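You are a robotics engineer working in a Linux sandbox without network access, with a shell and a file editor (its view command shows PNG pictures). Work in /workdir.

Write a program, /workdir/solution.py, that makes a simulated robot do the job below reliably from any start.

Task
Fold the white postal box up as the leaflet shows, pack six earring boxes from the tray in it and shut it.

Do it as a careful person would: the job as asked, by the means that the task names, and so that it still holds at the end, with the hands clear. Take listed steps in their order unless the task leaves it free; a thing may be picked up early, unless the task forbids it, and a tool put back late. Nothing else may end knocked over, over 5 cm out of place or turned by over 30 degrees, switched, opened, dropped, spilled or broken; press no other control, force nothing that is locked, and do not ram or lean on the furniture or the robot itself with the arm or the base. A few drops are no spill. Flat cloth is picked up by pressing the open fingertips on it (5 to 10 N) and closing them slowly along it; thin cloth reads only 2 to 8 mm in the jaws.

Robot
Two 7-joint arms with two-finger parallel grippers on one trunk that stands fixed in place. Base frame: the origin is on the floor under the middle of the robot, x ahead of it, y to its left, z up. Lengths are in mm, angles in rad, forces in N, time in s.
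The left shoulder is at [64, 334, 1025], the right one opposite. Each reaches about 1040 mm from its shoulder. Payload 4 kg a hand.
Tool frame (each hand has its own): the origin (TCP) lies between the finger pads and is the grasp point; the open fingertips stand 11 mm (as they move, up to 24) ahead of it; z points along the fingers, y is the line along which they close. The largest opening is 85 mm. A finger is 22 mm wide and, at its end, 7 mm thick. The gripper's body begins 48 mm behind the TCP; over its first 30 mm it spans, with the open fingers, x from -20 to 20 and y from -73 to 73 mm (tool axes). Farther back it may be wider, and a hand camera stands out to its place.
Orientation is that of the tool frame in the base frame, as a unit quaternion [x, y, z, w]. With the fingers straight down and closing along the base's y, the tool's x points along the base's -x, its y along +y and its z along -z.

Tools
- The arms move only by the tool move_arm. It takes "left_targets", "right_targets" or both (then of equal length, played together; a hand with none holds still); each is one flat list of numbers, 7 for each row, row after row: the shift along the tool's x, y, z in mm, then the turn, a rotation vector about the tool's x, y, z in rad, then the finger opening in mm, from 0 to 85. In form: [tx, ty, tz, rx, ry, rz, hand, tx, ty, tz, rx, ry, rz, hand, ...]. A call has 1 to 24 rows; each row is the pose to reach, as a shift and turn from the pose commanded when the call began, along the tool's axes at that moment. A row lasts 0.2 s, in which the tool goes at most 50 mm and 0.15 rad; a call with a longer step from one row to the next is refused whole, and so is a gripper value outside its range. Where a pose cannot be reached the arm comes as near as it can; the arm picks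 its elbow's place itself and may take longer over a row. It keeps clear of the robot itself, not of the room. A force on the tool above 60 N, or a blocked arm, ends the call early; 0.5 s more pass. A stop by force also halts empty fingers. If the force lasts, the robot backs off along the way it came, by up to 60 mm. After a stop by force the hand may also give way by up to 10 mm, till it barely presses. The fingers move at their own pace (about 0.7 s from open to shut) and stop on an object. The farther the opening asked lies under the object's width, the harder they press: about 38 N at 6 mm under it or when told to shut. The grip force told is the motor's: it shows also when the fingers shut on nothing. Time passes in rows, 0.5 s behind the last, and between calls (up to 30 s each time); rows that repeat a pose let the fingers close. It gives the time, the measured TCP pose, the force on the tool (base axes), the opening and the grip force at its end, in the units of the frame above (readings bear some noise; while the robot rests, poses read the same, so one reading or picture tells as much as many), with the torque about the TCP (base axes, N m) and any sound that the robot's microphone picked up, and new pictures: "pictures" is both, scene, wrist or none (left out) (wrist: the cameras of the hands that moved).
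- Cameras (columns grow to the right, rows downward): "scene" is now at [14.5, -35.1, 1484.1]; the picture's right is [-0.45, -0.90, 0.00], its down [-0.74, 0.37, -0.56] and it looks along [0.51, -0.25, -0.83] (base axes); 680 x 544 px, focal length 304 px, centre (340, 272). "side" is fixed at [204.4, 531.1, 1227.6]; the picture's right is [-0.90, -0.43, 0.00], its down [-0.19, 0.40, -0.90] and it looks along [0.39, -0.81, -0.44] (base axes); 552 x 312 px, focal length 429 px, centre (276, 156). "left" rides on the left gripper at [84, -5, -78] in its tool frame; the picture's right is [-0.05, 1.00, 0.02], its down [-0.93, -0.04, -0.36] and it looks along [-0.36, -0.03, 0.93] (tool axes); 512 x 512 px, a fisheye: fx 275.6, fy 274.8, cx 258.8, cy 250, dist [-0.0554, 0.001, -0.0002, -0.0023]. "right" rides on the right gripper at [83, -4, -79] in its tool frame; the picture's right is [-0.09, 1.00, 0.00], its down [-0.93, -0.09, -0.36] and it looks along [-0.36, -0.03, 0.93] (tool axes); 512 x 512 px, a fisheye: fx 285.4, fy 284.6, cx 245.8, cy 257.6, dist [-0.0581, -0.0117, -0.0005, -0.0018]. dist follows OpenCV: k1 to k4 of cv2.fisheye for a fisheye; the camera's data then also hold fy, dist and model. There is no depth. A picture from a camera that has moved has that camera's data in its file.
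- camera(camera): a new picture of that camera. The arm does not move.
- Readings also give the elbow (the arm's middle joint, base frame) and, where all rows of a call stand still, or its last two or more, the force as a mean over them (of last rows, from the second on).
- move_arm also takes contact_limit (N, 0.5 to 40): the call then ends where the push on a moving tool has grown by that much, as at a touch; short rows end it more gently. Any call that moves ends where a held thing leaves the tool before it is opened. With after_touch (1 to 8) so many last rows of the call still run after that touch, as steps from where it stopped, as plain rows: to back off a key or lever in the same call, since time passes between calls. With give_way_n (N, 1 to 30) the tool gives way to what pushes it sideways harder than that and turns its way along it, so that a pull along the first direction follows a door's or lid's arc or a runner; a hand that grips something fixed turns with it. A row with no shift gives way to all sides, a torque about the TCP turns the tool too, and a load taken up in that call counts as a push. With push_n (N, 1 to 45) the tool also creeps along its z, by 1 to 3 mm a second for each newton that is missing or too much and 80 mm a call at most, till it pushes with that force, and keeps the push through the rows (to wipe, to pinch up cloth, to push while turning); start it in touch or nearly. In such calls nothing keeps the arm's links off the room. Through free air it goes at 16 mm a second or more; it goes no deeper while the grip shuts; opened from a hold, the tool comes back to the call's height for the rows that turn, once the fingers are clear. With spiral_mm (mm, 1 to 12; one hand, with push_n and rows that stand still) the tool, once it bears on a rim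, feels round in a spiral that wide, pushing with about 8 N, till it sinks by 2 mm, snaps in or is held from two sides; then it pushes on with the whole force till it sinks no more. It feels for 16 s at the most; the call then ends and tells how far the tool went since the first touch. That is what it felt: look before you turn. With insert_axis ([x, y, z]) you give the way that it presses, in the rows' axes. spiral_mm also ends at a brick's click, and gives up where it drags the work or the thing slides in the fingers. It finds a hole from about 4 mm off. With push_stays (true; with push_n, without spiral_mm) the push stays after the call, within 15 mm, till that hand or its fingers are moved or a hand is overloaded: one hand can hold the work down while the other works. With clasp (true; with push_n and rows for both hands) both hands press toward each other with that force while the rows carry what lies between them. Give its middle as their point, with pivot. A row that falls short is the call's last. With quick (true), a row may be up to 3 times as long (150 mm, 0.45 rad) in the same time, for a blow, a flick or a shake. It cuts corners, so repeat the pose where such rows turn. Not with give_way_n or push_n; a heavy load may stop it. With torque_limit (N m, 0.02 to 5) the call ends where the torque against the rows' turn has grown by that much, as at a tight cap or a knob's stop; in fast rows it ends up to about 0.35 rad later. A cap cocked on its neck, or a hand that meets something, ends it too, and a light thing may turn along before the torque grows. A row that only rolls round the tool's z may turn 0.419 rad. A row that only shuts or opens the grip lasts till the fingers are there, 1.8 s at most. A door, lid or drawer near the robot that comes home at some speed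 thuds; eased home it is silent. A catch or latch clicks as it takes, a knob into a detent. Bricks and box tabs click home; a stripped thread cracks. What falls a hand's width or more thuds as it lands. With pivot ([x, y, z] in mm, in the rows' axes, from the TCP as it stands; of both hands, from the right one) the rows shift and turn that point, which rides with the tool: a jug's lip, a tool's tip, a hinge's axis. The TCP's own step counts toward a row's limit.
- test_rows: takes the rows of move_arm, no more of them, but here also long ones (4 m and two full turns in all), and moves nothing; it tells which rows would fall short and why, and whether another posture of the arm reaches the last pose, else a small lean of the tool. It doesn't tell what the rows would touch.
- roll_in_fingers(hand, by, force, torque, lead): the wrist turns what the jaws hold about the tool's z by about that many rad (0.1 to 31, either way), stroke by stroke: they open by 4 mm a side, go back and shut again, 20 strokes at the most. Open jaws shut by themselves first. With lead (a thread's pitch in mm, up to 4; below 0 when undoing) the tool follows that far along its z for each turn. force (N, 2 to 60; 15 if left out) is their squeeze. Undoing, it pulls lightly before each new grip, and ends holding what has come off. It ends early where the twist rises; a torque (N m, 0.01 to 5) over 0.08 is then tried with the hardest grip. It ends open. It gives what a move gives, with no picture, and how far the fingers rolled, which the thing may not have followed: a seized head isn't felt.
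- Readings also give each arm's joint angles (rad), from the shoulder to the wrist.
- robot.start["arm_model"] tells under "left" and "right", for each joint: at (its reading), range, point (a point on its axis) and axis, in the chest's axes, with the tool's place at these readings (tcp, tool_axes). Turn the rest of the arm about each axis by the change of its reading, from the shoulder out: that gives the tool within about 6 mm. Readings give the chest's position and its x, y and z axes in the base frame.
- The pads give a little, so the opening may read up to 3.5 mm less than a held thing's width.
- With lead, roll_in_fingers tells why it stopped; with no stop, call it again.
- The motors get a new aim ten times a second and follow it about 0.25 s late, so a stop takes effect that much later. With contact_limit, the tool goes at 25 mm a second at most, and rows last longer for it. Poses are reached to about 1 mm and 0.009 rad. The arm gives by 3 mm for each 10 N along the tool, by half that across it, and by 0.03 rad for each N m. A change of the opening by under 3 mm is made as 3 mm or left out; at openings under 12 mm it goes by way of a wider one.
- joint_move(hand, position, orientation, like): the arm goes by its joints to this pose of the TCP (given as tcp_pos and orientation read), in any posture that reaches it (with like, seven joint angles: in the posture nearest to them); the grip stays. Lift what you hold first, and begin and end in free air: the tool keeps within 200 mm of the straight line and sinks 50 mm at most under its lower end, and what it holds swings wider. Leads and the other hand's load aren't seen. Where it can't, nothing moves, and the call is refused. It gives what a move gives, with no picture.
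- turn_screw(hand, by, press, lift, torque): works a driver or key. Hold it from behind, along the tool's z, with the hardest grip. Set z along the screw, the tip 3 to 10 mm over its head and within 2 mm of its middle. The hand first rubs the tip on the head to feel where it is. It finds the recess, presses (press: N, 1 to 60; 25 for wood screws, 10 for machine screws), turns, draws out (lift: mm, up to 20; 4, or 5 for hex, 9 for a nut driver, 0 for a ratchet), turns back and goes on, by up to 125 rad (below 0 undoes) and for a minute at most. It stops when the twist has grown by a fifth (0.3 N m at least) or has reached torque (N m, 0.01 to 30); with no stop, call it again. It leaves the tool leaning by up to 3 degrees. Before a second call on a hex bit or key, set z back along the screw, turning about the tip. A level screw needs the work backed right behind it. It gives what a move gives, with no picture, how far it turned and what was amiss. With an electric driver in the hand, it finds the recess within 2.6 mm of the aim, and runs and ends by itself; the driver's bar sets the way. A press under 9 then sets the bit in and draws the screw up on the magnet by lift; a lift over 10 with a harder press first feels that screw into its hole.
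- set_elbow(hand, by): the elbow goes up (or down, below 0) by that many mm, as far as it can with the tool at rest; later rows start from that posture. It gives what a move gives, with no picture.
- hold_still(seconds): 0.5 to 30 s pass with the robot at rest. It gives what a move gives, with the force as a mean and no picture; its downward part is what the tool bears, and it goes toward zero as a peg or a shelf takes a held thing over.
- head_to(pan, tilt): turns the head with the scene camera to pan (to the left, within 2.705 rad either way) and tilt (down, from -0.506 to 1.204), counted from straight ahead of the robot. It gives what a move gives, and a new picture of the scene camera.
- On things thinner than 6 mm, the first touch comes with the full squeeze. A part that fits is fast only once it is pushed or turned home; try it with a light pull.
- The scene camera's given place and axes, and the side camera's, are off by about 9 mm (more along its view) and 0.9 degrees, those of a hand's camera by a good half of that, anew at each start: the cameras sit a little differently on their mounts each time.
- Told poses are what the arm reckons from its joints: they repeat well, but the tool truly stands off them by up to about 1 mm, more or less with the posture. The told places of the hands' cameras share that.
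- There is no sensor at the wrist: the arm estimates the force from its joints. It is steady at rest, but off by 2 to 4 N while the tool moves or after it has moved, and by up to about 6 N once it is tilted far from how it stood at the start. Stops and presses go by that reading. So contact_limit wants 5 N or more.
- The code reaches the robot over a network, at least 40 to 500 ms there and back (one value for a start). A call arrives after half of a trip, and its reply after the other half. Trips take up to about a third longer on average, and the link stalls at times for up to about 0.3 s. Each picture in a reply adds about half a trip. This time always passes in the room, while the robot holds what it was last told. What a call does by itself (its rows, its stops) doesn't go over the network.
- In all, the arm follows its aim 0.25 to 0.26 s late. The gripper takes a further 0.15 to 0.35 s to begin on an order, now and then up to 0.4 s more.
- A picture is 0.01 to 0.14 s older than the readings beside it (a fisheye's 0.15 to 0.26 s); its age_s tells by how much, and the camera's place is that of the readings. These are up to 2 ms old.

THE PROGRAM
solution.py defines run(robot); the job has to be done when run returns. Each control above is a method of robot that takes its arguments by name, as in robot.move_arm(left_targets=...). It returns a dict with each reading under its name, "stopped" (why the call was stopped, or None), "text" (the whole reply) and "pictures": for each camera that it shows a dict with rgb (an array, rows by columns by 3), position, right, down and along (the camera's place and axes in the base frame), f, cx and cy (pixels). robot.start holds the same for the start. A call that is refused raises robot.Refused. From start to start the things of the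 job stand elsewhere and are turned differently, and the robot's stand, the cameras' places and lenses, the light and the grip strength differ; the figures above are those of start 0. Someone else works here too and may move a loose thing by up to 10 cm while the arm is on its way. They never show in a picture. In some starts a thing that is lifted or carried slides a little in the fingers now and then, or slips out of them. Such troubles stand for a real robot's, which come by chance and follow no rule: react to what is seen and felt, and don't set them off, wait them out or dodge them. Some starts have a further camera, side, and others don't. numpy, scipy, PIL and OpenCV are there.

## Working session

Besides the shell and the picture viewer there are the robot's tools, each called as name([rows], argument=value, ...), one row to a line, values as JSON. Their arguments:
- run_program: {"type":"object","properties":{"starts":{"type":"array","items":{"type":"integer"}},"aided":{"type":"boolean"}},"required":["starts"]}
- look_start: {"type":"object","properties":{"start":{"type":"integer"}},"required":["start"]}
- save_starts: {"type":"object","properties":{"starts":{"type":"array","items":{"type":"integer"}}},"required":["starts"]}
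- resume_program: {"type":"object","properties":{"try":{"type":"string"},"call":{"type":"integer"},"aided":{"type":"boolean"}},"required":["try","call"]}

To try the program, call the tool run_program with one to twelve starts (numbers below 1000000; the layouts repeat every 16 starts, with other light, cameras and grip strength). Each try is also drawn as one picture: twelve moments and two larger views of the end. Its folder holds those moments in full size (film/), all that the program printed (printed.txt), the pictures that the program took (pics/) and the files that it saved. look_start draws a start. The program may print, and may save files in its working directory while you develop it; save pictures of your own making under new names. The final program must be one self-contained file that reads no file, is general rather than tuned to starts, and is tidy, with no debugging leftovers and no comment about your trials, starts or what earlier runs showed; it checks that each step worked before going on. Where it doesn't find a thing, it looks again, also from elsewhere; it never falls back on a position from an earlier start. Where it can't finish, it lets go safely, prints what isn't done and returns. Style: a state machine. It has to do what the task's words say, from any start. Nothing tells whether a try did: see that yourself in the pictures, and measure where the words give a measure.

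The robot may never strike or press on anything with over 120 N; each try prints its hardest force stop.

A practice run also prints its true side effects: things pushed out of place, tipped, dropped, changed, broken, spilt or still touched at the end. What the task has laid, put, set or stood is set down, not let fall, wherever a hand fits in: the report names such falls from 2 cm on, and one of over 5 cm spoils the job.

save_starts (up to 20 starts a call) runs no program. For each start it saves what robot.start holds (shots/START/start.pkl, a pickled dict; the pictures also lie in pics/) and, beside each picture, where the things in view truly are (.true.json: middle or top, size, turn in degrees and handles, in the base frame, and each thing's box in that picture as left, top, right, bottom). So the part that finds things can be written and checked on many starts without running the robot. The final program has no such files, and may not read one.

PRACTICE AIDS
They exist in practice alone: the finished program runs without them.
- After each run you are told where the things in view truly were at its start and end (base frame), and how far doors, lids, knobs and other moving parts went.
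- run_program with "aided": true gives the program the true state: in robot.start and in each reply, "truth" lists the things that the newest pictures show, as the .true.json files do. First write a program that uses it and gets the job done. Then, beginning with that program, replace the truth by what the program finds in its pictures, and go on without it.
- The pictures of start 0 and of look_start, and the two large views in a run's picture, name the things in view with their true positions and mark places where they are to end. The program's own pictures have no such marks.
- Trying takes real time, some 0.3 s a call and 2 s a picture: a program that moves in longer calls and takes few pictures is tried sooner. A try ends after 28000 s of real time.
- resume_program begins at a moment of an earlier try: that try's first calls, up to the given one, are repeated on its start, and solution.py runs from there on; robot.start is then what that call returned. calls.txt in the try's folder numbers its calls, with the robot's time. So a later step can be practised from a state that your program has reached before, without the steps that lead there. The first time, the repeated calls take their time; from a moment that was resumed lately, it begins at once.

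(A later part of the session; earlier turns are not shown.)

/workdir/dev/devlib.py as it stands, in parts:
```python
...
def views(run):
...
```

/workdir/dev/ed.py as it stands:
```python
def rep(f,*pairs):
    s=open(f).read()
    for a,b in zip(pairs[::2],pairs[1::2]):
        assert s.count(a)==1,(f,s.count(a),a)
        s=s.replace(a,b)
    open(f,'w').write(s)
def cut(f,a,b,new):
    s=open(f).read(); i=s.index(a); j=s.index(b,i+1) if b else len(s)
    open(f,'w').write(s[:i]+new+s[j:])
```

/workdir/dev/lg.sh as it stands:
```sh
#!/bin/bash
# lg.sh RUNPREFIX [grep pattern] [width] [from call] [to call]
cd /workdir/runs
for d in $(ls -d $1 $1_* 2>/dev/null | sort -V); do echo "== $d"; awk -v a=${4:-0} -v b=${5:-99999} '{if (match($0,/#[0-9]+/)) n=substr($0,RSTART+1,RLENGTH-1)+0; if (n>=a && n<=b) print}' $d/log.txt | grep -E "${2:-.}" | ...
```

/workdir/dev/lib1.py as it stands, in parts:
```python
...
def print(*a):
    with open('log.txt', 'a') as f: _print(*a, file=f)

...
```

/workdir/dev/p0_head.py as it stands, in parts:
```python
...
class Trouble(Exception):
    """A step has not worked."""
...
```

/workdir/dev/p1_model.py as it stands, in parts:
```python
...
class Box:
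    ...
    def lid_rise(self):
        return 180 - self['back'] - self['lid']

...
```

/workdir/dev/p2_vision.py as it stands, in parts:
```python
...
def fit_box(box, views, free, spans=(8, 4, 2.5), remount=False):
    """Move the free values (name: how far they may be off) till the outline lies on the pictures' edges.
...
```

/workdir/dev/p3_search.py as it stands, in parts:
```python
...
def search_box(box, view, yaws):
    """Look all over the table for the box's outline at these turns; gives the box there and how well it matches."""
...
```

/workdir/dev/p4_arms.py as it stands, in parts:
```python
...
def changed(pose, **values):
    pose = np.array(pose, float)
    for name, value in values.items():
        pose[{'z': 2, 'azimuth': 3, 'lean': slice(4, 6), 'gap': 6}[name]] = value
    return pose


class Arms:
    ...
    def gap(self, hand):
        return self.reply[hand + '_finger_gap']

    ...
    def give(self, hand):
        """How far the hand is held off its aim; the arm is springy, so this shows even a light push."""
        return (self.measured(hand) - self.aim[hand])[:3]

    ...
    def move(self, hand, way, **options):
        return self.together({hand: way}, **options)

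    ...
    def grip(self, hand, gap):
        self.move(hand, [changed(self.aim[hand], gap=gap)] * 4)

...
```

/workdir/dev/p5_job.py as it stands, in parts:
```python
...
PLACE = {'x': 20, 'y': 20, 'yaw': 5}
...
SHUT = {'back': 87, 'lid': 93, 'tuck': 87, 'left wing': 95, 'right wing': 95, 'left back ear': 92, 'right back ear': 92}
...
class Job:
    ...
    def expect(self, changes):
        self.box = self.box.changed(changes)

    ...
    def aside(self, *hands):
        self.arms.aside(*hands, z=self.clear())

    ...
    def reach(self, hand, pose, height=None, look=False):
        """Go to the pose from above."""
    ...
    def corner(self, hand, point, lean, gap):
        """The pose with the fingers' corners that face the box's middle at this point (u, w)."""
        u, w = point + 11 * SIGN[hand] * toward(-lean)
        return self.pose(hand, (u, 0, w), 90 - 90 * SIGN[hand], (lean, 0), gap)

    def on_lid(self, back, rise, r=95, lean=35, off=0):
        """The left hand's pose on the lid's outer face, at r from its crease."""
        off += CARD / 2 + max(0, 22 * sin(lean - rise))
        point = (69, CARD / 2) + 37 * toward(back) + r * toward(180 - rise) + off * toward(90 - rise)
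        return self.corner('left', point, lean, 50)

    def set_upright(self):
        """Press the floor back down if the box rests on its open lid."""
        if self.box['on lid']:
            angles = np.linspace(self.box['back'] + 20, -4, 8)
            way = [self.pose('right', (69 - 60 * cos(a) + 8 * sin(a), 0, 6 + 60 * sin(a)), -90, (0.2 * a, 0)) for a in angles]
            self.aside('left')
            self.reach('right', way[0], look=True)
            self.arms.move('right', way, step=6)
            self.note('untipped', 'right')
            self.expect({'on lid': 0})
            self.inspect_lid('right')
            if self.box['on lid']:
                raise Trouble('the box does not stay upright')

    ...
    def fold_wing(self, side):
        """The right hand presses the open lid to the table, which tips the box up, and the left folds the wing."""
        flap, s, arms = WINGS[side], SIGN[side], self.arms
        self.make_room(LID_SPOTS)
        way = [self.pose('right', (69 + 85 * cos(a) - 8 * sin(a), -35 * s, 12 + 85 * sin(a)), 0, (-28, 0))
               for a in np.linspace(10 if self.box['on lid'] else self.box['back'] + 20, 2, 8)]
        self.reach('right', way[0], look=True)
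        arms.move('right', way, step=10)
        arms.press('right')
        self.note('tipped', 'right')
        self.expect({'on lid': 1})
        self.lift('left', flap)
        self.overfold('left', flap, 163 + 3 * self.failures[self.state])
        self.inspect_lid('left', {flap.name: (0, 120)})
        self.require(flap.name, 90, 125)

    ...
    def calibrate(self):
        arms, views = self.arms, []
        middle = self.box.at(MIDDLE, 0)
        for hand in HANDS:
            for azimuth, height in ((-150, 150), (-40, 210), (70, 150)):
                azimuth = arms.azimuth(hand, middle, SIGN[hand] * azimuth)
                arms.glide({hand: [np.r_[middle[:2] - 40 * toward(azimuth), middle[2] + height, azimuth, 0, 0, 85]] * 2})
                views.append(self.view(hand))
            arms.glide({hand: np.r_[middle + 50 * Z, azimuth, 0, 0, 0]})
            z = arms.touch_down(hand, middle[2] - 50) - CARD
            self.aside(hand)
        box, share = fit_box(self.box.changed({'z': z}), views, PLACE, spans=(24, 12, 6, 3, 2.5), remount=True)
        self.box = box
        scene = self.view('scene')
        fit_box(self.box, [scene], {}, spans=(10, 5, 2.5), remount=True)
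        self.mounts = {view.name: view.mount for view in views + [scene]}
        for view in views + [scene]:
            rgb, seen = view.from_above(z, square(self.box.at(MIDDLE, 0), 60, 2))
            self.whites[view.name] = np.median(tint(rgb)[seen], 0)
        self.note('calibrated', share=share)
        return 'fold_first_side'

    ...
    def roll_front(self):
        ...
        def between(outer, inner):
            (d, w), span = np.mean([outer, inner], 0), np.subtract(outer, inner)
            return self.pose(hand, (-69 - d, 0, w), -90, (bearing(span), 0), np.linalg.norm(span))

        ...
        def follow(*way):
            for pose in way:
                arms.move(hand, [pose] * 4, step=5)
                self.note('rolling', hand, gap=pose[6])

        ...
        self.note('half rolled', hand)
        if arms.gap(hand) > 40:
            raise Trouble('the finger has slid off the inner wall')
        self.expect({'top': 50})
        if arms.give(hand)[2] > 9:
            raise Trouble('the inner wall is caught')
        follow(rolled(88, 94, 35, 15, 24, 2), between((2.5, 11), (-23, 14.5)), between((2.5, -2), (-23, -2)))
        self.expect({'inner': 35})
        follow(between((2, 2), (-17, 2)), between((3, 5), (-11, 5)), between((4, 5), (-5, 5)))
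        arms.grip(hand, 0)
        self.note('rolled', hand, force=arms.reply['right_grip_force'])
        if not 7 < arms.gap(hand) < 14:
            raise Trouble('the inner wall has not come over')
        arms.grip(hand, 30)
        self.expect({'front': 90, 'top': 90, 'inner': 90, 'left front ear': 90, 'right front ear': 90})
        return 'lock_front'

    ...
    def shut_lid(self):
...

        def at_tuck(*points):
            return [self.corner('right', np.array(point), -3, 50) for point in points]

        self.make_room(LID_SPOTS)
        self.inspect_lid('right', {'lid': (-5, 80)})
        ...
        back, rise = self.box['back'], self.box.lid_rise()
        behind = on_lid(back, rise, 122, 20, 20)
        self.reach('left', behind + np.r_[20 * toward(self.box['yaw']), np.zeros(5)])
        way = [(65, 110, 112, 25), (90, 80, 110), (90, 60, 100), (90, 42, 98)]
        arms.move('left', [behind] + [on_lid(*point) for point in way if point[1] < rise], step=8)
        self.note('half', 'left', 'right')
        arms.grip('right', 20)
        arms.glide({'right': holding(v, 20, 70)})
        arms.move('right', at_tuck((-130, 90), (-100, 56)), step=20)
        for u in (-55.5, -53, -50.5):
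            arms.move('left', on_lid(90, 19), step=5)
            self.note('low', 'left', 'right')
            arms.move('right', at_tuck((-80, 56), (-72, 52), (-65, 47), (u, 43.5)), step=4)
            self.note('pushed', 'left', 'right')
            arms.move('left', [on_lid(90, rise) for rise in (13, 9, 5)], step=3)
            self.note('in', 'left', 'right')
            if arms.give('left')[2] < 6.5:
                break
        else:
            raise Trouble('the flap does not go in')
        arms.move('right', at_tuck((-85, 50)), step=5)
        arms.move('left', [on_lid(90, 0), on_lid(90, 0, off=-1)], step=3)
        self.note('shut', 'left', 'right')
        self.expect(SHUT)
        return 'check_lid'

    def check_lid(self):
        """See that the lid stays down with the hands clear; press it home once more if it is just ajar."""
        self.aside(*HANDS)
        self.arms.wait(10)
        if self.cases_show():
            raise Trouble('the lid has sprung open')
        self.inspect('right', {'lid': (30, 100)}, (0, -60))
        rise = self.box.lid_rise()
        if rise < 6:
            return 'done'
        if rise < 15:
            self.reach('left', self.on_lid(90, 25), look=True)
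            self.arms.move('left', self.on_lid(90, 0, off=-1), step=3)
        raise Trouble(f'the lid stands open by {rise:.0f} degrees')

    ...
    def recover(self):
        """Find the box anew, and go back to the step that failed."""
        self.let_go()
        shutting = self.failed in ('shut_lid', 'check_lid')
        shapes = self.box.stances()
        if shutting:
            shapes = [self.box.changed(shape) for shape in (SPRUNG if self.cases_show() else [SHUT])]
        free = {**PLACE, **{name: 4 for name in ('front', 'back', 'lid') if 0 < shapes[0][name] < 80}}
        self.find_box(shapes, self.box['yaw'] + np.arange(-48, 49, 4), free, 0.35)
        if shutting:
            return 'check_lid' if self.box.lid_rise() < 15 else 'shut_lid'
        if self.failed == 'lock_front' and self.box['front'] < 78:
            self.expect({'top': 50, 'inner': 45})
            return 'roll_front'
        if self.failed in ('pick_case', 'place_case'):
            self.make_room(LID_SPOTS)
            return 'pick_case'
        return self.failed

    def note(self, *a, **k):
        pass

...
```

View /tmp/m.png

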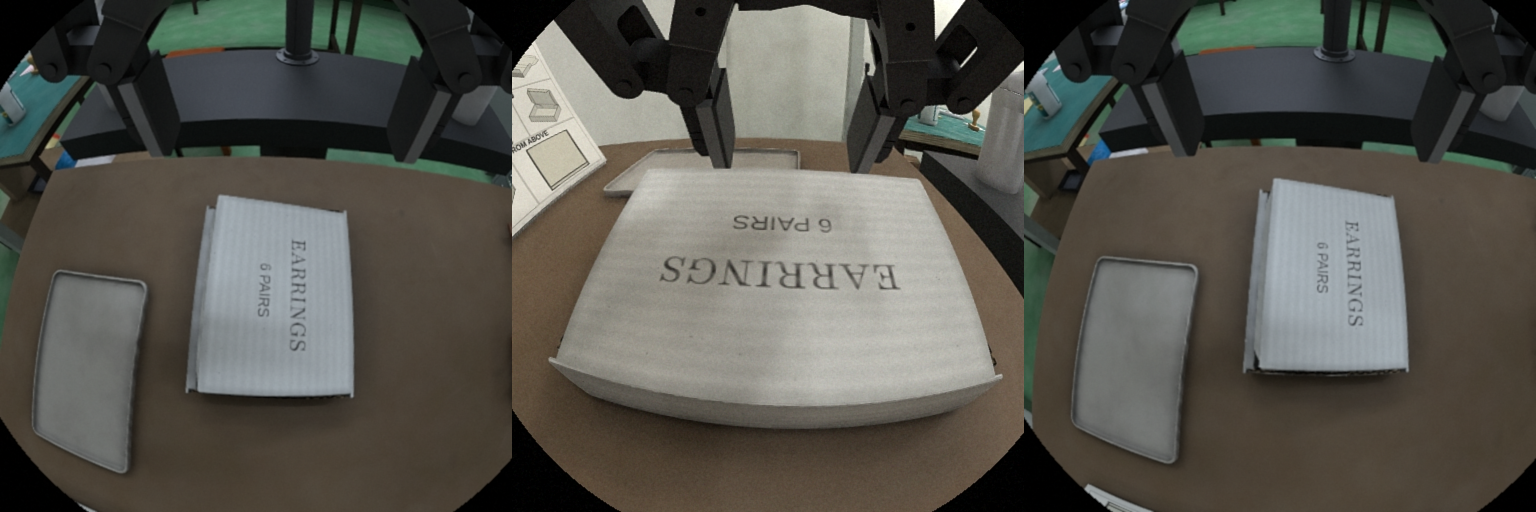

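```bash
cd /workdir/dev && for r in ../runs/05[127]_* ../runs/072_*; do echo -n "$(basename $r) "; grep -E " (low|pushed|in|shut)  ?\|" $r/log.txt | head -4 | sed -E 's/^#[0-9]+ t=[0-9]+ //; s/\[ +/[/g; s/ +/ /g' | awk -F'|' '{split($2,a,"e="); split(a[2],b,"g="); n=split(b[1],c,/[] []+/); printf "%s%s/%s ", $1, c[4], c[8]; if ($1=="in ") {printf "%s ", $NF; split($3,a,"e="); split(a[2],b,"g="); n=split(b[1],c,/[] []+/); printf "R %s ", c[3]}}'; echo; done
```

```text
051_start0 low -0.3/2.9 pushed 0.5/3.4 in 3.8/9.  {lid=81.5} R -3.3 shut 0.2/3.7 
051_start10 low 0.1/1.7 pushed 1.1/2.2 in 7.1/11.3  {tuck=103.5 lid=78.2} R -3.4 low 0.5/-0.4 
051_start11 low 0.4/1.6 pushed 1.6/2.4 in 4.9/7.7  {tuck=101.5 lid=80.1} R -2.3 shut 1.2/1.6 
051_start12 
051_start13 low -0.5/1.3 pushed 0.8/2.7 in 5.5/12.1  {lid=79.8} R -3.3 shut 1.2/4.3 
051_start15 low -0.4/2.1 pushed 0.4/3. in 6.3/12.8  {lid=78.0} R -3.8 shut 1.6/3.1 
051_start2 low 0.9/0.8 pushed 2.2/2.6 in 4.6/7.5  {tuck=101.6 lid=79.7} R -3.2 shut 0.9/-0.3 
051_start6 low 1./1.7 pushed 2.1/3.3 in 5.8/9.  {tuck=102.6 lid=79.0} R -2.4 shut 1.7/2.4 
051_start9 low 2.1/2.2 pushed 3.7/3.6 in 5.9/6.5  {tuck=102.1 lid=79.1} R -2.7 shut 3.1/3.1 
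052_start12 low -1.1/4.6 pushed 0.4/5.8 in 4.5/13.3  {tuck=101.1 lid=80.4} R -3.4 shut -0.2/4.9 
052_start17 low 0.5/3. pushed 1.2/3.6 in 4.5/9.6  {tuck=101.0 lid=80.8} R -3.1 shut 1.5/3.5 
052_start20 low -1.1/0.6 pushed -0./1.8 in 3.2/7.9  {lid=81.1} R -3.3 shut -0.8/2.4 
052_start21 low 1.4/1.5 pushed 3.1/3.9 in 6.8/10.4  {tuck=104.2 lid=77.9 front=89.1} R -2.3 low -0.2/1.7 
052_start23 
052_start30 
052_start35 low 0./1.5 pushed 0.8/2.1 in 4.5/9.8  {lid=79.5} R -3.4 shut 0.1/0.6 
052_start40 low 0./1.1 pushed 1.4/3.1 in 5.6/9.4  {tuck=102.4 lid=78.6} R -3. shut 0.5/1.3 
057_start1 low -0.4/1.3 pushed -0./2.7 in 3.1/8.9  {lid=81.5} R -3.7 shut 0.5/1.7 
057_start112 low -0./-0.1 pushed 1./1.6 in 6.2/10.4  {tuck=102.7 lid=79.1} R -3.6 shut 1.5/0.9 
057_start127 
057_start142 low -0.6/2. pushed -0.2/3.4 in 3.9/11.8  {lid=80.6} R -4.2 shut 0.7/3.1 
057_start23 low -1./4. pushed -0.1/5.3 in 3.3/8.3  {y=-36.0 tuck=97.3 lid=84.0 back=88.4} R -3.4 shut -0.4/4.5 
057_start30 low 0./3.6 pushed 1.3/5.8 in 3.6/11.4  {tuck=101.7 lid=80.0} R -2.5 shut 1.6/6.6 
072_start127 low 3.2/2.4 pushed 4.1/4.7 in 7.4/10.6  {tuck=103.3 lid=78.0} R -2.4 low 2.7/0. 
072_start200 low 0.3/3.2 pushed 1.4/4. in 3.3/6.9  {tuck=99.2 lid=81.3} R -3.5 shut 0.6/1.6 
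072_start201 
072_start202 low 0.8/-1.2 pushed 0.8/1. in 4.4/7.4  {tuck=100.8 lid=81.5} R -2.7 shut 1.7/1.1 
072_start203 low 0.2/1.7 pushed 1.1/3.6 in 3.9/7.4  {tuck=100.9 lid=80.1} R -2.5 shut 0.7/1.6 
072_start204 low 0.4/6.1 pushed 1.6/8.1 in 6.2/18.6  {lid=78.9} R -3. shut 0./6.2 
072_start205 low -0.7/0.5 pushed -0.1/1.9 in 5.9/12.6  {tuck=103.0 lid=78.8} R -2.7 shut 0.8/2.8 
072_start206 low -0.6/3.8 pushed 0.9/5.9 in 1.9/7.  {y=-17.0 tuck=89.0 lid=87.4 back=86.3} R -2.8 shut -0./2.1 
072_start210 low -0.2/3.3 pushed 1./4.6 in 6.4/15.  {tuck=103.9 lid=78.8} R -2.6 shut 1.4/4.3 
072_start211 low 0.4/1.4 pushed 1.2/2.6 in 5.7/11.2  {tuck=102.7 lid=78.9} R -3.5 shut 1.5/2. 
```

```bash
cd /workdir/dev && for s in 202 203 204; do echo == $s; grep -B5 -A1 TROUBLE ../runs/072_start$s/log.txt | grep -v STATE | sed -E 's/ +/ /g' | cut -c1-200; done; for r in ../runs/05[127]_* ../runs/072_*; do grep -A3 "name=check_lid" $r/log.txt | grep inspect | head -1 | sed -E 's/.*shares=//; s/ERR [^ ]*//' ; done | tr '\n' ';'
```

```text
== 202
#400 t=984 count inside=[[28.0, 51.0, -0.0]] ERR -0.8,-0.6,0.2
#408 t=999 case grip=[ 524.1 -276.4 -109. ] case=[ 525. -274.7 71. ] misfit=0.08 ERR -0.8,-0.6,0.2
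#412 t=1005 ground | r [-237.7 -70.1 4.9] e=[0.3 0. 2.9] f=[-1.2 -0.8 5.8] g=50.4
#414 t=1008 gripped force=0.00 | r [-237.7 -69.8 5.9] e=[ 0. 0.1 -0.6] f=[ 0. -1.4 -1.3] g=35.9
#417 t=1013 gripped force=0.00 | r [-238.3 -69.8 12.2] e=[ 0. -0.5 -0.3] f=[-0.3 -1.3 -1.8] g=35.9
#418 t=1015 TROUBLE text=the earring box is not between the fingers ERR -0.8,-0.6,0.2
 at [('pick_case', 1431)]
== 203
#370 t=901 inspect shares=[0.47, 0.05] angles={} ERR 0.0,1.1,0.2 || {top=86.7 inner=92.2}
#370 t=901 count inside=[] ERR 0.3,-0.6,-0.0
#382 t=922 case grip=[ 520.3 -384.1 -36.7] case=[ 518.7 -383.2 54.4] misfit=0.15 ERR 0.3,-0.6,-0.0
#385 t=927 ground | r [-298. -88.1 19.4] e=[0.2 0.3 2.6] f=[-0.7 0.2 6.1] g=50.8
#385 t=927 TROUBLE text=the fingers do not get beside the earring box ERR 0.3,-0.6,-0.0
 at [('pick_case', 1422)]
== 204
#376 t=878 inspect shares=[0.63, 0.08] angles={} ERR -1.7,0.1,-0.3
#376 t=878 count inside=[[27.0, 51.0, -0.0]] ERR -1.9,0.2,-0.3
#383 t=890 case grip=[ 600.7 -305.7 -92.6] case=[ 601.9 -305.1 -2. ] misfit=0.14 ERR -1.9,0.2,-0.3
#387 t=896 ground | r [-277. -169. 19.6] e=[0.3 0. 2.8] f=[-0.1 1.2 5.6] g=50.8
#387 t=896 TROUBLE text=the fingers do not get beside the earring box ERR -1.9,0.2,-0.3
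 at [('pick_case', 1422)]
[np.float64(0.66)] angles={lid=97.0} ;[np.float64(0.51)] angles={lid=96.9} ;[np.float64(0.72)] angles={lid=98.0} ;[np.float64(0.36)] angles={lid=94.9} ;[np.float64(0.54)] angles={lid=95.0} ;[np.float64(0.36)] angles={lid=95.0}  || {lid=92.9 tuck=86.4 rbe=97.2 back=87.3};[np.float64(0.78)] angles={lid=91.0} ;[np.float64(0.77)] angles={lid=93.6}  || {lid=92.5 tuck=86.2};[0.7] angles={lid=93.0}  || {lid=94.7 tuck=84.5};[0.5] angles={lid=93.0}  || {lid=93.4 tuck=85.8 back=86.8};[0.47] angles={lid=97.0} ;[0.42] angles={lid=93.1} ;[0.49] angles={lid=94.6} ;[0.56] angles={lid=91.0}  || {lid=92.6 tuck=86.7 back=87.4};[0.59] angles={lid=95.0} ;[0.53] angles={lid=94.3} ;[0.79] angles={lid=93.0}  || {rbe=94.2};[0.72] angles={lid=93.9} ;[0.79] angles={lid=93.0} ;[0.51] angles={lid=85.0}  || {lid=83.6 tuck=83.1 back=84.0};[0.43] angles={lid=100.0} ;[0.56] angles={lid=95.0} ;[0.51] angles={lid=99.0}  || {lid=93.7 tuck=85.3};[0.47] angles={lid=93.3}  || {lid=94.5 back=86.6 tuck=84.6};[0.54] angles={lid=97.0} ;[0.8] angles={lid=94.0} ;[0.52] angles={lid=97.0}  || {lbe=94.3};[0.62] angles={lid=100.0}  || {lid=93.1 tuck=85.9};
```

```bash
cd /workdir/dev && cat p3_t_cases.py; cat t9.py
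```

```text
# ---------------------------------------------------------------- the earring boxes
# An earring box is called a case here; its place is [x, y, yaw].

CASE_SIDE, CASE_HEIGHT = 39., 16.
TRAY_FLOOR, TRAY_RIM = 4., 11.


def case_outline(case, eye, top):
    """The case as it appears on the level of its top."""
    corners = np.array([[*(case[:2] + CASE_SIDE / math.sqrt(2) * toward(case[2] + angle)), z]
                        for angle in range(45, 360, 90) for z in (top, top - CASE_HEIGHT)])
    return cv2.convexHull(cast(corners, eye, top).astype(np.float32))[:, 0]


def blueness(rgb, white):
    warm, green = np.moveaxis(tint(rgb) - white, -1, 0)
    return -warm - np.abs(green)


def find_cases(view, white, top, grid):
    """The places of the cases on this grid, whose tops are about at the given level."""
    rgb, seen = view.from_above(top, grid)
    blue = np.clip((blueness(rgb, white) - 0.03) / 0.15, 0, 1) * seen
    from_middle = np.linalg.norm(square(np.zeros(2), 40), axis=2)
    inside, around = from_middle < 18, (from_middle > 30) & (from_middle < 38)
    score, cases = cv2.filter2D(blue, -1, inside / inside.sum() - around / around.sum()), []
    while score.max() > 0.42:
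        cases.append(np.r_[grid.reshape(-1, 2)[score.argmax()], 0])
        score[np.linalg.norm(grid - cases[-1][:2], axis=2) < 35] = 0
    misfits = np.zeros(len(cases))
    for i in list(range(len(cases))) * 2:
        cases[i], misfits[i] = fit_case(view, white, top, cases[i], cases[:i] + cases[i + 1:])
    find_cases.debug = misfits  # dev
    return [case for case, misfit in zip(cases, misfits) if misfit < 0.4]


def fit_case(view, white, top, case, others):
    """Gives the case's exact place, and the share of its area by which the picture differs from that."""
    grid = square(case, 42)
    rgb, seen = view.from_above(top, grid)
    blue, from_middle = blueness(rgb, white), np.linalg.norm(grid - case[:2], axis=2)
    blue = np.clip(1.3 * blue / max(0.1, np.percentile(blue[from_middle < 18], 65)) - 0.15, 0, 1)
    seen &= (from_middle < 40) & (paint(grid, [(case_outline(other, view.eye, top), 1) for other in others]) < 0.1)

    def misfit(place):
        printed = np.abs((grid - place[:2]) @ turn(Z, place[2])[:2, :2]).max(2) < 14
        misses = (paint(grid, [(case_outline(place, view.eye, top), 1)]) - blue) ** 2
        return (misses * np.where(printed, 0.2, 1))[seen].sum() / CASE_SIDE ** 2

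    case = min((np.r_[case[:2], yaw] for yaw in range(0, 90, 15)), key=misfit)
    options = {'initial_simplex': np.vstack([case, case + np.diag([3, 3, 6])]), 'xatol': 0.2, 'fatol': 1}
    found = optimize.minimize(misfit, case, method='Nelder-Mead', options=options)
    return found.x, found.fun + 0.6 * (1 - seen[from_middle < 20].mean())


def finger_prints(point, closing, reaches=(25, 32, 39)):
    """Points under the two fingers as they stand open about a case."""
    return np.array([point[:2] + s * reach * toward(closing) + across * toward(closing + 90)
                     for s in (1, -1) for reach in reaches for across in (-11, -5, 0, 5, 11)])


def clearance(points, cases):
    """How far the points stay from these cases."""
    return min([np.abs((points - case[:2]) @ turn(Z, case[2])[:2, :2]).max(1).min() - CASE_SIDE / 2 for case in cases] + [99])

import sys,zlib
exec(open('/workdir/dev/devlib.py').read())
PLACE = {'x': 20, 'y': 20, 'yaw': 5}
def table_of(run,n):
    S=[s for s in states(run) if s[0]>=n][0][2]
    t=Table.__new__(Table); t.edge=S['edge']; return t
if __name__=='__main__':
  run=sys.argv[1]; n=int(sys.argv[2]); name=sys.argv[3]
  d=min(views(run),key=lambda d:abs(d['n']-n)); box=Box(**d['box']); v=d['view']
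  box,_=fit_box(box,[v],PLACE,spans=(16,8,4))
  b=read_creases(box,v,table_of(run,n),{name:(-45,115)})
  print(b[name],[(a,int(read_creases.misfit(b.changed({name:a}))-read_creases.misfit(b))) for a in range(-45,116,10)])
  w,f=read_creases.debug
  save([draw(box,v,1.1),(np.dstack([w,f,f])*255).astype(np.uint8)[:, :]])
```

```bash
cd /workdir/dev && cat > tq.py <<'E'
import sys
exec(open('/workdir/dev/devlib.py').read())
run,a,b=sys.argv[1],int(sys.argv[2]),int(sys.argv[3])
for d in views(run):
    if a<=d['n']<=b and d['name']!='scene':
        print(d['n'],d['name'],[(int(t['centre'][0]),int(t['centre'][1]),int(t['yaw'])) for t in d['truth'] if t['name']=='earring box' and t['centre'][1]<-130])
E
python3 tq.py 072_start202 405 445; python3 tq.py 072_start203 380 410;  python3 tq.py 072_start204 380 412
```

```text
408 right [(453, -209, -98), (524, -276, -109), (456, -270, 163), (621, -201, 23), (616, -268, 30)]
429 right [(453, -209, -98), (565, -243, -109), (456, -270, 163), (621, -201, 23), (616, -268, 30)]
432 right [(453, -209, -98), (565, -243, -109), (456, -270, 163), (621, -201, 23), (616, -268, 30)]
437 right [(453, -209, -98), (565, -243, -109), (456, -270, 163), (621, -201, 23), (616, -268, 30)]
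382 right [(524, -306, 114), (584, -312, 103), (441, -307, -178), (519, -384, 54), (454, -374, -73), (591, -388, -140)]
396 right [(543, -365, 53), (584, -312, 103), (441, -307, -178), (454, -374, -73), (591, -388, -140), (524, -306, 114)]
399 right [(543, -365, 53), (584, -312, 103), (441, -307, -178), (454, -374, -73), (591, -388, -140), (524, -306, 114)]
404 right [(543, -365, 53), (584, -312, 103), (441, -307, -178), (454, -374, -73), (591, -388, -140), (524, -306, 114)]
383 right [(611, -219, 90), (601, -306, -92), (460, -258, -140), (471, -337, 160), (522, -250, -159)]
398 right [(551, -302, -92), (460, -258, -140), (471, -337, 160), (522, -250, -159), (611, -219, 90)]
401 right [(551, -302, -92), (460, -258, -140), (471, -337, 160), (522, -250, -159), (611, -219, 90)]
405 right [(551, -302, -92), (460, -258, -140), (471, -337, 160), (522, -250, -159), (611, -219, 90)]
```

```bash
cd /workdir/dev && python3 - <<'E'
from ed import *
f='p5_job.py'
rep(f,'''        box, share = fit_box(self.box.changed({'z': z}), views, PLACE, spans=(24, 12, 6, 3, 2.5), remount=True)
        self.box = box
''','''        yaws = self.box['yaw'] + np.arange(-4, 5, 2)
        box, _ = max((search_box(self.box.changed({'z': z}), view, yaws) for view in views[1::3]), key=lambda found: found[1])
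        self.box, share = fit_box(box, views, PLACE, spans=(24, 12, 6, 3, 2.5), remount=True)
        if share < 0.55:
            raise Trouble('the cameras do not agree on where the blank lies')
''')
cut(f,"        arms.move('right', at_tuck((-130, 90), (-100, 56)), step=20)","        self.expect(SHUT)","        self.tuck_in(19)\n")
rep(f,'''        def at_tuck(*points):
            return [self.corner('right', np.array(point), -3, 50) for point in points]

        self.make_room''','''        self.make_room''',
'''    def set_upright(self):''','''    def tuck_in(self, first):
        """With the left hand on the lid at this rise, the right guides the flap in; then the left presses the lid home."""
        arms = self.arms

        def at_tuck(*points):
            return [self.corner('right', np.array(point), -3, 50) for point in points]

        arms.move('right', at_tuck((-130, 90), (-100, 56)), step=20)
        for rise, u in ((first, -55.5), (7, -54), (7, -51)):
            arms.move('left', self.on_lid(90, rise), step=5)
            self.note('low', 'left', 'right')
            arms.move('right', at_tuck((-80, 56), (-72, 52), (-65, 47), (u, 43.5)), step=4)
            self.note('pushed', 'left', 'right')
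            arms.move('left', [self.on_lid(90, angle) for angle in np.linspace(rise, 5, 4)], step=3)
            self.note('in', 'left', 'right')
            arms.move('right', at_tuck((-85, 50)), step=5)
            self.note('freed', 'left', 'right')
            if arms.give('left')[2] < 7.5:
                arms.move('left', [self.on_lid(90, 0), self.on_lid(90, 0, off=-1)], step=3)
                self.note('shut', 'left', 'right')
                return
        raise Trouble('the flap does not go in')

    def set_upright(self):''',
'''        if rise < 6:
            return 'done'
        if rise < 15:
            self.reach('left', self.on_lid(90, 25), look=True)
            self.arms.move('left', self.on_lid(90, 0, off=-1), step=3)
''','''        if rise < 5:
            return 'done'
        if rise < 20:
            self.aside('right')
            self.reach('left', self.on_lid(90, 30), look=True)
            self.tuck_in(7)
''',
"return 'check_lid' if self.box.lid_rise() < 15 else 'shut_lid'","return 'check_lid' if self.box.lid_rise() < 20 else 'shut_lid'",
'''        follow(between((2, 2), (-17, 2)), between((3, 5), (-11, 5)), between((4, 5), (-5, 5)))
        arms.grip(hand, 0)
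        self.note('rolled', hand, force=arms.reply['right_grip_force'])
        if not 7 < arms.gap(hand) < 14:
''','''        for pull in (0, 2, 4):
            follow(between((2, 2), (-17, 2)), between((3 + pull, 5), (pull - 11, 5)), between((4 + pull, 5), (pull - 5, 5)))
            arms.grip(hand, 0)
            self.note('rolled', hand, force=arms.reply['right_grip_force'])
            if arms.gap(hand) < 11.5:
                break
        if not 7 < arms.gap(hand) < 14:
''')
E
grep -h " rolled force" ../runs/072*/log.txt | sed -E 's/ +/ /g' | cut -c1-150; ./build.py --resume 072_start127 check_lid --maxt 8
```

```text
#208 t=441 rolled force=15.0 | r [-65.4 0.4 4.8] e=[ 0.1 3.2 -0.2] f=[ 3.5 3.8 -1.9] g=14.8 || {y=1.00 inner=99.0 top=72.6}
#249 t=516 rolled force=17.8 | r [-67.9 -0.3 4.1] e=[ 0.4 0.6 -0.9] f=[ 1. 3.1 -2.9] g=9.2 || {tip=0 top=71.4}
#193 t=397 rolled force=23.3 | r [-68.3 -0.6 3.9] e=[ 0.6 0.2 -1.1] f=[ 0.4 1.3 -2.4] g=9.2 || {inner=109.2 front=89.9 top=71.1}
#204 t=502 rolled force=24.1 | r [-67.8 -0.1 4.5] e=[ 0.1 0.7 -0.5] f=[-0.5 4.8 -1.5] g=9.7 || {inner=109.2 front=89.9}
#209 t=499 rolled force=10.4 | r [-69.4 -1. 3.7] e=[ 1. -0.9 -1.3] f=[ 1.6 -2.2 -0.9] g=9.2
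#196 t=456 rolled force=25.2 | r [-68.6 -0.1 4. ] e=[ 0.1 -0.1 -1. ] f=[ 1.4 0. -1.1] g=9.2 || {top=71.7}
#192 t=402 rolled force=24.2 | r [-69.6 -0.2 4.1] e=[ 0.1 -1.1 -0.9] f=[-0.1 -1. -3.9] g=9.2 || {inner=108.7 top=71.5}
#192 t=404 rolled force=42.5 | r [-67.5 0.4 4.3] e=[-0.4 1. -0.7] f=[1.1 4.4 0.7] g=9.4 || {inner=109.4}
#208 t=488 rolled force=43.6 | r [-67.9 -0.2 5.1] e=[0.2 0.6 0.1] f=[ 1.5 3.2 -2. ] g=9.2
#194 t=491 rolled force=28.5 | r [-67.9 -0.2 3.9] e=[ 0.2 0.6 -1.1] f=[-1.5 -0.4 -0.2] g=9.2 || {inner=109.3}
072_start127 resume at call 633
```

resume_program(try="072_start127", call=633, aided=true)

```text
start 127: the program ran to its end; ended at 1493 s after 149 calls; force stops 0; side effects: none; picture: runs/073_start127/film.png
truly, at the start (base frame, mm): white postal box middle [435.0, 22.0, 749.0], turned -40.0 degrees; earring box middle [477.0, -218.0, 760.0], turned 115.0 degrees; white postal box inside top [436.0, 23.0, 751.0], turned -40.0 degrees; earring box middle [611.0, -289.0, 760.0], turned 38.0 degrees; earring box middle [532.0, -298.0, 760.0], turned 164.0 degrees; earring box middle [467.0, -283.0, 760.0], turned -119.0 degrees; earring box middle [546.0, -224.0, 760.0], turned -74.0 degrees; earring box middle [608.0, -222.0, 760.0], turned -31.0 degrees; white postal box left side middle [350.0, 92.0, 749.0], turned to 0.0 degrees (shut 90.0, open 0.0); white postal box front wall middle [379.0, -46.0, 749.0], turned to -0.0 degrees (shut 90.0, open 0.0); white postal box left front ear middle [294.0, 24.0, 749.0], turned to 0.0 degrees (shut 90.0, open 0.0); white postal box wall top middle [365.0, -62.0, 749.0], turned to -0.0 degrees (shut 90.0, open 0.0); white postal box inner wall middle [351.0, -79.0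, 749.0], turned to 0.0 degrees (shut 90.0, open 0.0); white postal box back wall middle [491.0, 90.0, 749.0], turned to -0.0 degrees (shut 90.0, open 0.0); white postal box left back ear middle [406.0, 159.0, 749.0], turned to 0.0 degrees (shut 90.0, open 0.0); white postal box right side middle [520.0, -48.0, 749.0], turned to 0.0 degrees (shut 90.0, open 0.0)
truly, at the end (base frame, mm): white postal box middle [450.0, -36.0, 749.0], turned 0.0 degrees; earring box middle [399.0, -9.0, 759.0], turned 90.0 degrees; white postal box inside top [450.0, -34.0, 751.0], turned 0.0 degrees; earring box middle [500.0, -8.0, 759.0], turned -90.0 degrees; earring box middle [401.0, -54.0, 759.0], turned -91.0 degrees; earring box middle [501.0, -54.0, 759.0], turned 0.0 degrees; earring box middle [450.0, -61.0, 759.0], turned -89.0 degrees; earring box middle [451.0, -5.0, 759.0], turned -90.0 degrees; white postal box lid middle [450.0, -28.0, 787.0], turned to 93.8 degrees (shut 90.0, open 0.0); white postal box left lid wing middle [365.0, -31.0, 773.0], turned to 96.4 degrees (shut 90.0, open 0.0); white postal box wall top middle [450.0, -102.0, 786.0], turned to 91.8 degrees (shut 90.0, open 0.0); white postal box left side middle [359.0, -36.0, 768.0], turned to 90.6 degrees (shut 90.0, open 0.0); white postal box left back ear middle [380.0, 30.0, 768.0], turned to 89.2 degrees (shut 90.0, open 0.0); white postal box lid flap middle [450.0, -94.0, 773.0], turned to 85.0 degrees (shut 90.0, open 0.0); white postal box back wall middle [451.0, 34.0, 768.0], turned to 85.9 degrees (shut 90.0, open 0.0); white postal box left front ear middle [382.0, -102.0, 768.0], turned to 89.5 degrees (shut 90.0, open 0.0)
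truly, parts that move: white postal box left side turns from 90 (shut) to 0 (open) degrees: 0 at the start, 0 to 157.1 on the way, 90.6 at the end; white postal box front wall turns from 90 (shut) to 0 (open) degrees: -0 at the start, -0 to 91.6 on the way, 89.2 at the end; white postal box left front ear turns from 90 (shut) to 0 (open) degrees: 0 at the start, -68 to 160.2 on the way, 89.5 at the end; white postal box wall top turns from 90 (shut) to 0 (open) degrees: -0 at the start, -0 to 98.6 on the way, 91.8 at the end; white postal box inner wall turns from 90 (shut) to 0 (open) degrees: 0 at the start, 0 to 108.8 on the way, 87.1 at the end; white postal box back wall turns from 90 (shut) to 0 (open) degrees: -0 at the start, -0.2 to 91.2 on the way, 85.9 at the end; white postal box left back ear turns from 90 (shut) to 0 (open) degrees: 0 at the start, -68 to 170.6 on the way, 89.2 at the end; white postal box right side turns from 90 (shut) to 0 (open) degrees: 0 at the start, 0 to 155.9 on the way, 92 at the end
check_lid: the flap does not go in
check_lid: the flap does not go in
check_lid: the flap does not go in
check_lid: the lid stands open by 11 degrees
The box is folded, packed with six earring boxes and shut.
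```

```bash
cd /workdir/dev && ./lg.sh 073 'low|pushed| in |freed|shut|inspect|confirm' 240 | sed -E 's/ g=[0-9.]+//g' | (head -16; echo ...; tail -22)
```

```text
== 073_start127
#639 inspect shares=[0.62] angles={lid=85} ERR 2,0.6,-0.4 || {lid=83.6 tuck=83.1 lw=97.1 top=89.2 rw=95.6 back=84 inner=89.7 front=89.1}
#644 confirm share=0.59 moved=3 ERR -0.3,0.4,-0.1
#648 low | l [-13.4 -0.9 62.9] e=[0.9 1.5 7.4] f=[-2 8 13.2] | r [-110.9 0.9 55 ] e=[-0.9 0 -0.4] f=[0.4 0.8 0.2] || {lid=81.8 tuck=85.5 back=85.8}
#649 pushed | l [-13.4 -1 62.9] e=[1 1.5 7.4] f=[-1.7 7.7 13.2] | r [-69.4 0.2 43.9] e=[-0.1 -2.9 0.9] f=[-0.1 -5.3 1.8] || {rfe=89.5 lfe=89.5}
#650 in | l [-13.6 -1.1 62.6] e=[1.1 1.9 9.7] f=[-2.7 10.2 18.8] | r [-69.3 0.2 43.9] e=[-0.1 -2.8 0.9] f=[-0.2 -5.1 1.9]
#651 freed | l [-14.5 -1.1 62.9] e=[1.1 1 10 ] f=[-2.2 9.2 18.7] | r [-96.8 1.3 50.1] e=[-1.3 -0.9 0.7] f=[0.2 1 -0.1] || {lid=80.6 tuck=87}
#652 low | l [-14.5 -1.2 63.1] e=[1.2 0.3 7.6] f=[-2.3 7.3 13.9] | r [-96.6 1.2 49.7] e=[-1.2 -0.7 0.3] f=[0.2 1.1 -0.1]
#653 pushed | l [-14 -1.2 63.1] e=[1.2 0.9 7.6] f=[-2.5 8.3 14.1] | r [-69.3 0.7 43.6] e=[-0.6 -4.3 0.6] f=[-0.9 -7.3 3.8]
#654 in | l [-14.1 -1.3 62.8] e=[1.3 1.4 9.9] f=[-2.5 10.6 18.8] | r [-69.2 0.7 43.6] e=[-0.7 -4.2 0.6] f=[-0.8 -7.3 4 ] || {lid=81.5}
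#655 freed | l [-14.6 -1.3 63 ] e=[1.3 0.9 10 ] f=[-2.5 9.1 19.3] | r [-96.7 1 49.1] e=[-1 -0.8 -0.3] f=[0.6 1.8 -0.2] || {lid=80.5}
#656 low | l [-14.3 -1.1 63.3] e=[1.1 0.5 7.8] f=[-1 6.7 14 ] | r [-96.5 0.9 48.9] e=[-0.9 -0.6 -0.5] f=[0.6 1.9 -0.2]
#657 pushed | l [-12.8 -1.2 62.8] e=[1.2 2 7.3] f=[-0.8 9.2 14.2] | r [-68.2 0.5 44.8] e=[-0.5 -6.3 1.8] f=[-1.7 -9.4 6.4] || {tuck=85.9 lid=83.4 front=90.7}
#658 in | l [-13 -1.5 62.4] e=[1.5 2.5 9.5] f=[-1.5 11.5 19.4] | r [-68.1 0.5 44.6] e=[-0.5 -6.2 1.6] f=[-1.3 -9.1 6 ] || {x=450 top=90.8 inner=88.1}
#659 freed | l [-14.5 -1.3 63 ] e=[1.3 1 10 ] f=[-1.8 9.2 17.7] | r [-96.4 0.8 49.4] e=[-0.8 -0.5 -0 ] f=[0.6 1.7 0.6] || {lid=81 front=89.1}
#659 TROUBLE text=the flap does not go in ERR -0.4,-2.4,0
...
#729 pushed | l [-14.7 -1.5 62.6] e=[1.5 0.2 7.1] f=[-0.4 7.2 12.5] | r [-66.2 -0.3 45.6] e=[0.3 -4.3 2.6] f=[-0.2 -7.3 4.9] || {tuck=85.1 front=90.7}
#730 in | l [-14.8 -1.5 62.3] e=[1.5 0.7 9.4] f=[-1 8.8 15.4] | r [-66.1 -0.3 45.6] e=[0.3 -4.2 2.6] f=[-0.2 -7.2 4.8]
#731 freed | l [-14.9 -1.5 62.2] e=[1.5 0.6 9.3] f=[-1 8.4 15.3] | r [-96.3 0.3 50.6] e=[-0.3 -0.3 1.2] f=[1 0.9 0.3] || {tuck=82.9 front=89.1}
#731 TROUBLE text=the flap does not go in ERR 0.2,-3.4,-0.1
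 #732 note: ['stopped in row 4 (left hand): the held thing left the tool; the commanded pose is now the measured one']
#746 inspect shares=[0.41] angles={lid=84} ERR 0,1.4,0 || {back=83.8 rbe=89.7 lbe=89.1}
#751 confirm share=0.62 moved=1.18 ERR -1,0.6,-0.1
#755 low | l [-13.2 -0.7 62.3] e=[0.7 1.7 6.8] f=[-1.3 7.4 13.1] | r [-110.7 0.3 56 ] e=[-0.3 0.3 0.6] f=[0.1 0.3 0.2] || {lid=81.9 tuck=85.6 back=85.9}
#756 pushed | l [-12.5 -0.6 61.9] e=[0.6 2.3 6.4] f=[-1.7 6.4 11.4] | r [-70.2 -0.3 45.4] e=[0.3 -3.7 2.4] f=[-1.2 -7 5.1] || {tuck=83.5 lid=84 back=83.9}
#757 in | l [-12.7 -0.9 61.7] e=[0.9 2.8 8.7] f=[-2.9 8.5 16.2] | r [-70.1 -0.4 45.4] e=[0.4 -3.6 2.4] f=[-0.8 -6.8 4.7]
#758 freed | l [-13.6 -1 61.8] e=[1 2 8.9] f=[-2.5 6.7 16.4] | r [-95.7 0.5 50.1] e=[-0.5 0.3 0.7] f=[-0.3 2 -1.2] || {lid=82.2 tuck=85.4 back=85.6}
#759 low | l [-13.5 -1 62.1] e=[1 1.4 6.6] f=[-1.8 4.9 12.7] | r [-95.4 0.2 50.1] e=[-0.2 0.6 0.7] f=[-0.3 2 -1.2]
#760 pushed | l [-12.5 -1.1 61.9] e=[1.1 2.3 6.3] f=[-2.4 7.5 13.4] | r [-69.5 -0.4 45.8] e=[0.4 -4.5 2.8] f=[-1.9 -8.7 5.7] || {lid=84 front=90.7 back=83.8}
#761 in | l [-12.7 -1.2 61.6] e=[1.2 2.8 8.7] f=[-3.3 9.5 16.9] | r [-69.5 -0.3 45.8] e=[0.4 -4.5 2.8] f=[-1.7 -8.5 5.6]
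#762 freed | l [-14 -1.1 61.9] e=[1.1 1.6 9 ] f=[-2.5 8.2 17 ] | r [-95.5 0.4 50.1] e=[-0.4 0.5 0.7] f=[-1.2 1.3 0.6] || {lid=82.2 top=91.7 front=89.1 back=85.6}
#763 low | l [-13.9 -1.1 62.2] e=[1.1 1 6.7] f=[-1.7 6.3 13.6] | r [-95.6 -0.4 50.2] e=[0.4 0.4 0.8] f=[-1.1 1.6 0.1]
#764 pushed | l [-13 -1.4 58.7] e=[1.4 1.8 3.2] f=[0.8 4.4 6.6] | r [-65.4 -0.1 41.7] e=[0.1 -3.4 -1.3] f=[2 -3.1 -4 ] || {y=-36 tuck=97.3 lid=86.4 inner=87.1 back=84.4}
#765 in | l [-13.9 -1.4 56.4] e=[1.3 1.7 3.5] f=[0.6 5.5 7.3] | r [-65.3 0.1 41 ] e=[-0.1 -3.3 -2 ] f=[1.4 -4.1 -3.1] || {tuck=98.3 lid=87.6}
 #766 note: ['stopped in row 4 (left hand): the held thing left the tool; the commanded pose is now the measured one']
#767 freed | l [-14.8 -0.7 53.6] e=[0.7 0.7 0.7] f=[0.9 2 0.8] | r [-96 0.4 48.9] e=[-0.4 0 -0.5] f=[1.1 1.9 0.2] || {lid=89.6 tuck=87.1}
#768 shut | l [-16.3 -1 46.7] e=[1 0.7 1.4] f=[0.8 1.9 3.1] | r [-95.6 0.4 48.9] e=[-0.4 0.4 -0.5] f=[1.1 1.9 0.1] || {lid=93.7 tuck=85 back=85.9}
#782 inspect shares=[0.71] angles={lid=92.9} ERR 0.6,0.6,-0.2
```

```bash
cd /workdir/dev && python3 - <<'E'
from ed import *
rep('p5_job.py',"((first, -55.5), (7, -54), (7, -51))","((first, -55.5), (9, -52), (9, -49), (9, -46))","self.tuck_in(7)","self.tuck_in(9)")
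E
./build.py --resume 072_start127 check_lid --maxt 1 --nokeep
```

```text
072_start127 resume at call 633
```

resume_program(try="072_start127", call=633, aided=true)

```text
start 127: the program ran to its end; ended at 1255 s after 27 calls; force stops 0; side effects: post box lid is still touched; picture: runs/074_start127/film.png
truly, at the start (base frame, mm): white postal box middle [435.0, 22.0, 749.0], turned -40.0 degrees; earring box middle [477.0, -218.0, 760.0], turned 115.0 degrees; white postal box inside top [436.0, 23.0, 751.0], turned -40.0 degrees; earring box middle [611.0, -289.0, 760.0], turned 38.0 degrees; earring box middle [532.0, -298.0, 760.0], turned 164.0 degrees; earring box middle [467.0, -283.0, 760.0], turned -119.0 degrees; earring box middle [546.0, -224.0, 760.0], turned -74.0 degrees; earring box middle [608.0, -222.0, 760.0], turned -31.0 degrees; white postal box left side middle [350.0, 92.0, 749.0], turned to 0.0 degrees (shut 90.0, open 0.0); white postal box front wall middle [379.0, -46.0, 749.0], turned to -0.0 degrees (shut 90.0, open 0.0); white postal box left front ear middle [294.0, 24.0, 749.0], turned to 0.0 degrees (shut 90.0, open 0.0); white postal box wall top middle [365.0, -62.0, 749.0], turned to -0.0 degrees (shut 90.0, open 0.0); white postal box inner wall middle [351.0, -79.0, 749.0], turned to 0.0 degrees (shut 90.0, open 0.0); white postal box back wall middle [491.0, 90.0, 749.0], turned to -0.0 degrees (shut 90.0, open 0.0); white postal box left back ear middle [406.0, 159.0, 749.0], turned to 0.0 degrees (shut 90.0, open 0.0); white postal box right side middle [520.0, -48.0, 749.0], turned to 0.0 degrees (shut 90.0, open 0.0)
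truly, at the end (base frame, mm): white postal box middle [450.0, -29.0, 749.0], turned 0.0 degrees; white postal box lid middle [450.0, -21.0, 787.0], turned to 93.2 degrees (shut 90.0, open 0.0); white postal box wall top middle [451.0, -95.0, 787.0], turned to 89.3 degrees (shut 90.0, open 0.0); white postal box lid flap middle [451.0, -86.0, 774.0], turned to 85.5 degrees (shut 90.0, open 0.0); white postal box front wall middle [451.0, -98.0, 768.0], turned to 89.2 degrees (shut 90.0, open 0.0); white postal box inner wall middle [451.0, -91.0, 768.0], turned to 89.7 degrees (shut 90.0, open 0.0); white postal box back wall middle [450.0, 42.0, 768.0], turned to 85.9 degrees (shut 90.0, open 0.0); white postal box left lid wing middle [365.0, -24.0, 774.0], turned to 96.6 degrees (shut 90.0, open 0.0); white postal box right lid wing middle [536.0, -24.0, 774.0], turned to 94.8 degrees (shut 90.0, open 0.0); white postal box left side middle [359.0, -29.0, 768.0], turned to 90.6 degrees (shut 90.0, open 0.0); white postal box right side middle [541.0, -29.0, 768.0], turned to 92.0 degrees (shut 90.0, open 0.0); tray middle [541.0, -250.0, 753.0], turned -93.0 degrees; hand wheel middle [544.0, 284.0, 805.0], turned 89.0 degrees; postal box leaflet middle [829.0, -101.0, 881.0], turned -91.0 degrees; pressure screw middle [507.0, 373.0, 777.0], turned -91.0 degrees; plain roller middle [428.0, 380.0, 776.0], turned -91.0 degrees
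truly, parts that move: white postal box left side turns from 90 (shut) to 0 (open) degrees: 0 at the start, 0 to 90.6 on the way, 90.6 at the end; white postal box front wall turns from 90 (shut) to 0 (open) degrees: -0 at the start, -0 to 90.7 on the way, 89.2 at the end; white postal box left front ear turns from 90 (shut) to 0 (open) degrees: 0 at the start, 0 to 0 on the way, 0 at the end; white postal box wall top turns from 90 (shut) to 0 (open) degrees: -0 at the start, -0 to 89.3 on the way, 89.3 at the end; white postal box inner wall turns from 90 (shut) to 0 (open) degrees: 0 at the start, 0 to 89.7 on the way, 89.7 at the end; white postal box back wall turns from 90 (shut) to 0 (open) degrees: -0 at the start, -0 to 86 on the way, 85.9 at the end; white postal box left back ear turns from 90 (shut) to 0 (open) degrees: 0 at the start, 0 to 0 on the way, 0 at the end; white postal box right side turns from 90 (shut) to 0 (open) degrees: 0 at the start, 0 to 92 on the way, 92 at the end
check_lid: the lid stands open by 10 degrees
```

```bash
cd /workdir/dev && ./lg.sh 074 'pushed|freed|shut|inspect|confirm' 240 | sed -E 's/ g=[0-9.]+//g' | head -16
```

```text
== 074_start127
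#639 inspect shares=[0.61] angles={lid=85} ERR 2,0.6,-0.4 || {rw=95.6 back=84 ls=90.6 rs=92}
#644 confirm share=0.58 moved=2.6 ERR -0.2,0.4,-0.1
#648 pushed | l [-11.9 0.1 62.9] e=[-0.1 2.1 4.8] f=[-1.1 6.1 10.6] | r [-69.1 1.1 44.8] e=[-1.1 -2.6 1.8] f=[-1.3 -3.5 2.9]
#650 freed | l [-13.1 -0.3 62.5] e=[0.3 2.4 9.6] f=[-2 8.2 17.6] | r [-96.2 1.3 50.1] e=[-1.3 -0.2 0.6] f=[0.3 2 0.6] || {lid=82 back=85.7}
#652 pushed | l [-12 0.1 62.6] e=[-0.1 2 4.5] f=[-1.8 7.5 10.6] | r [-68.1 1.1 45.6] e=[-1.1 -5.1 2.6] f=[-0.9 -7.8 4.5] || {tuck=85.5 lid=83.7 front=90.7 back=84}
#654 freed | l [-13.7 -0.3 62.4] e=[0.3 1.8 9.5] f=[-2.8 8.4 17.6] | r [-96.2 1.7 50.6] e=[-1.7 -0.2 1.1] f=[0.9 0.6 1.1] || {lid=81.7 front=89.1 back=86}
#657 pushed | l [-11.6 -1 60.2] e=[1 2.5 2.2] f=[0.7 2.8 2.2] | r [-60.2 0.4 42.7] e=[-0.4 -0.2 -0.3] f=[-0.1 -2.2 0.2] || {x=450 y=-29 tuck=87.4 lid=86.1 back=84.5}
#659 freed | l [-12.9 -0.5 54.9] e=[0.5 2.6 1.9] f=[1.8 3.8 1.9] | r [-96 -0.3 49.7] e=[0.3 -0.1 0.2] f=[-0.3 1.6 -0.6]
#660 shut | l [-15.1 -0.5 47.8] e=[0.5 1.9 2.4] f=[0.2 2.8 2.6] | r [-95.8 -0.3 49.5] e=[0.3 0.1 0 ] f=[-0.4 1.7 -0.5] || {lid=93.2 tuck=85.5 back=85.9}
```

```bash
cd /workdir/dev && ./build.py --maxt 8 && rm -f ../runs/0[0-4]*/views.pkl
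```

```text
(no output)
```

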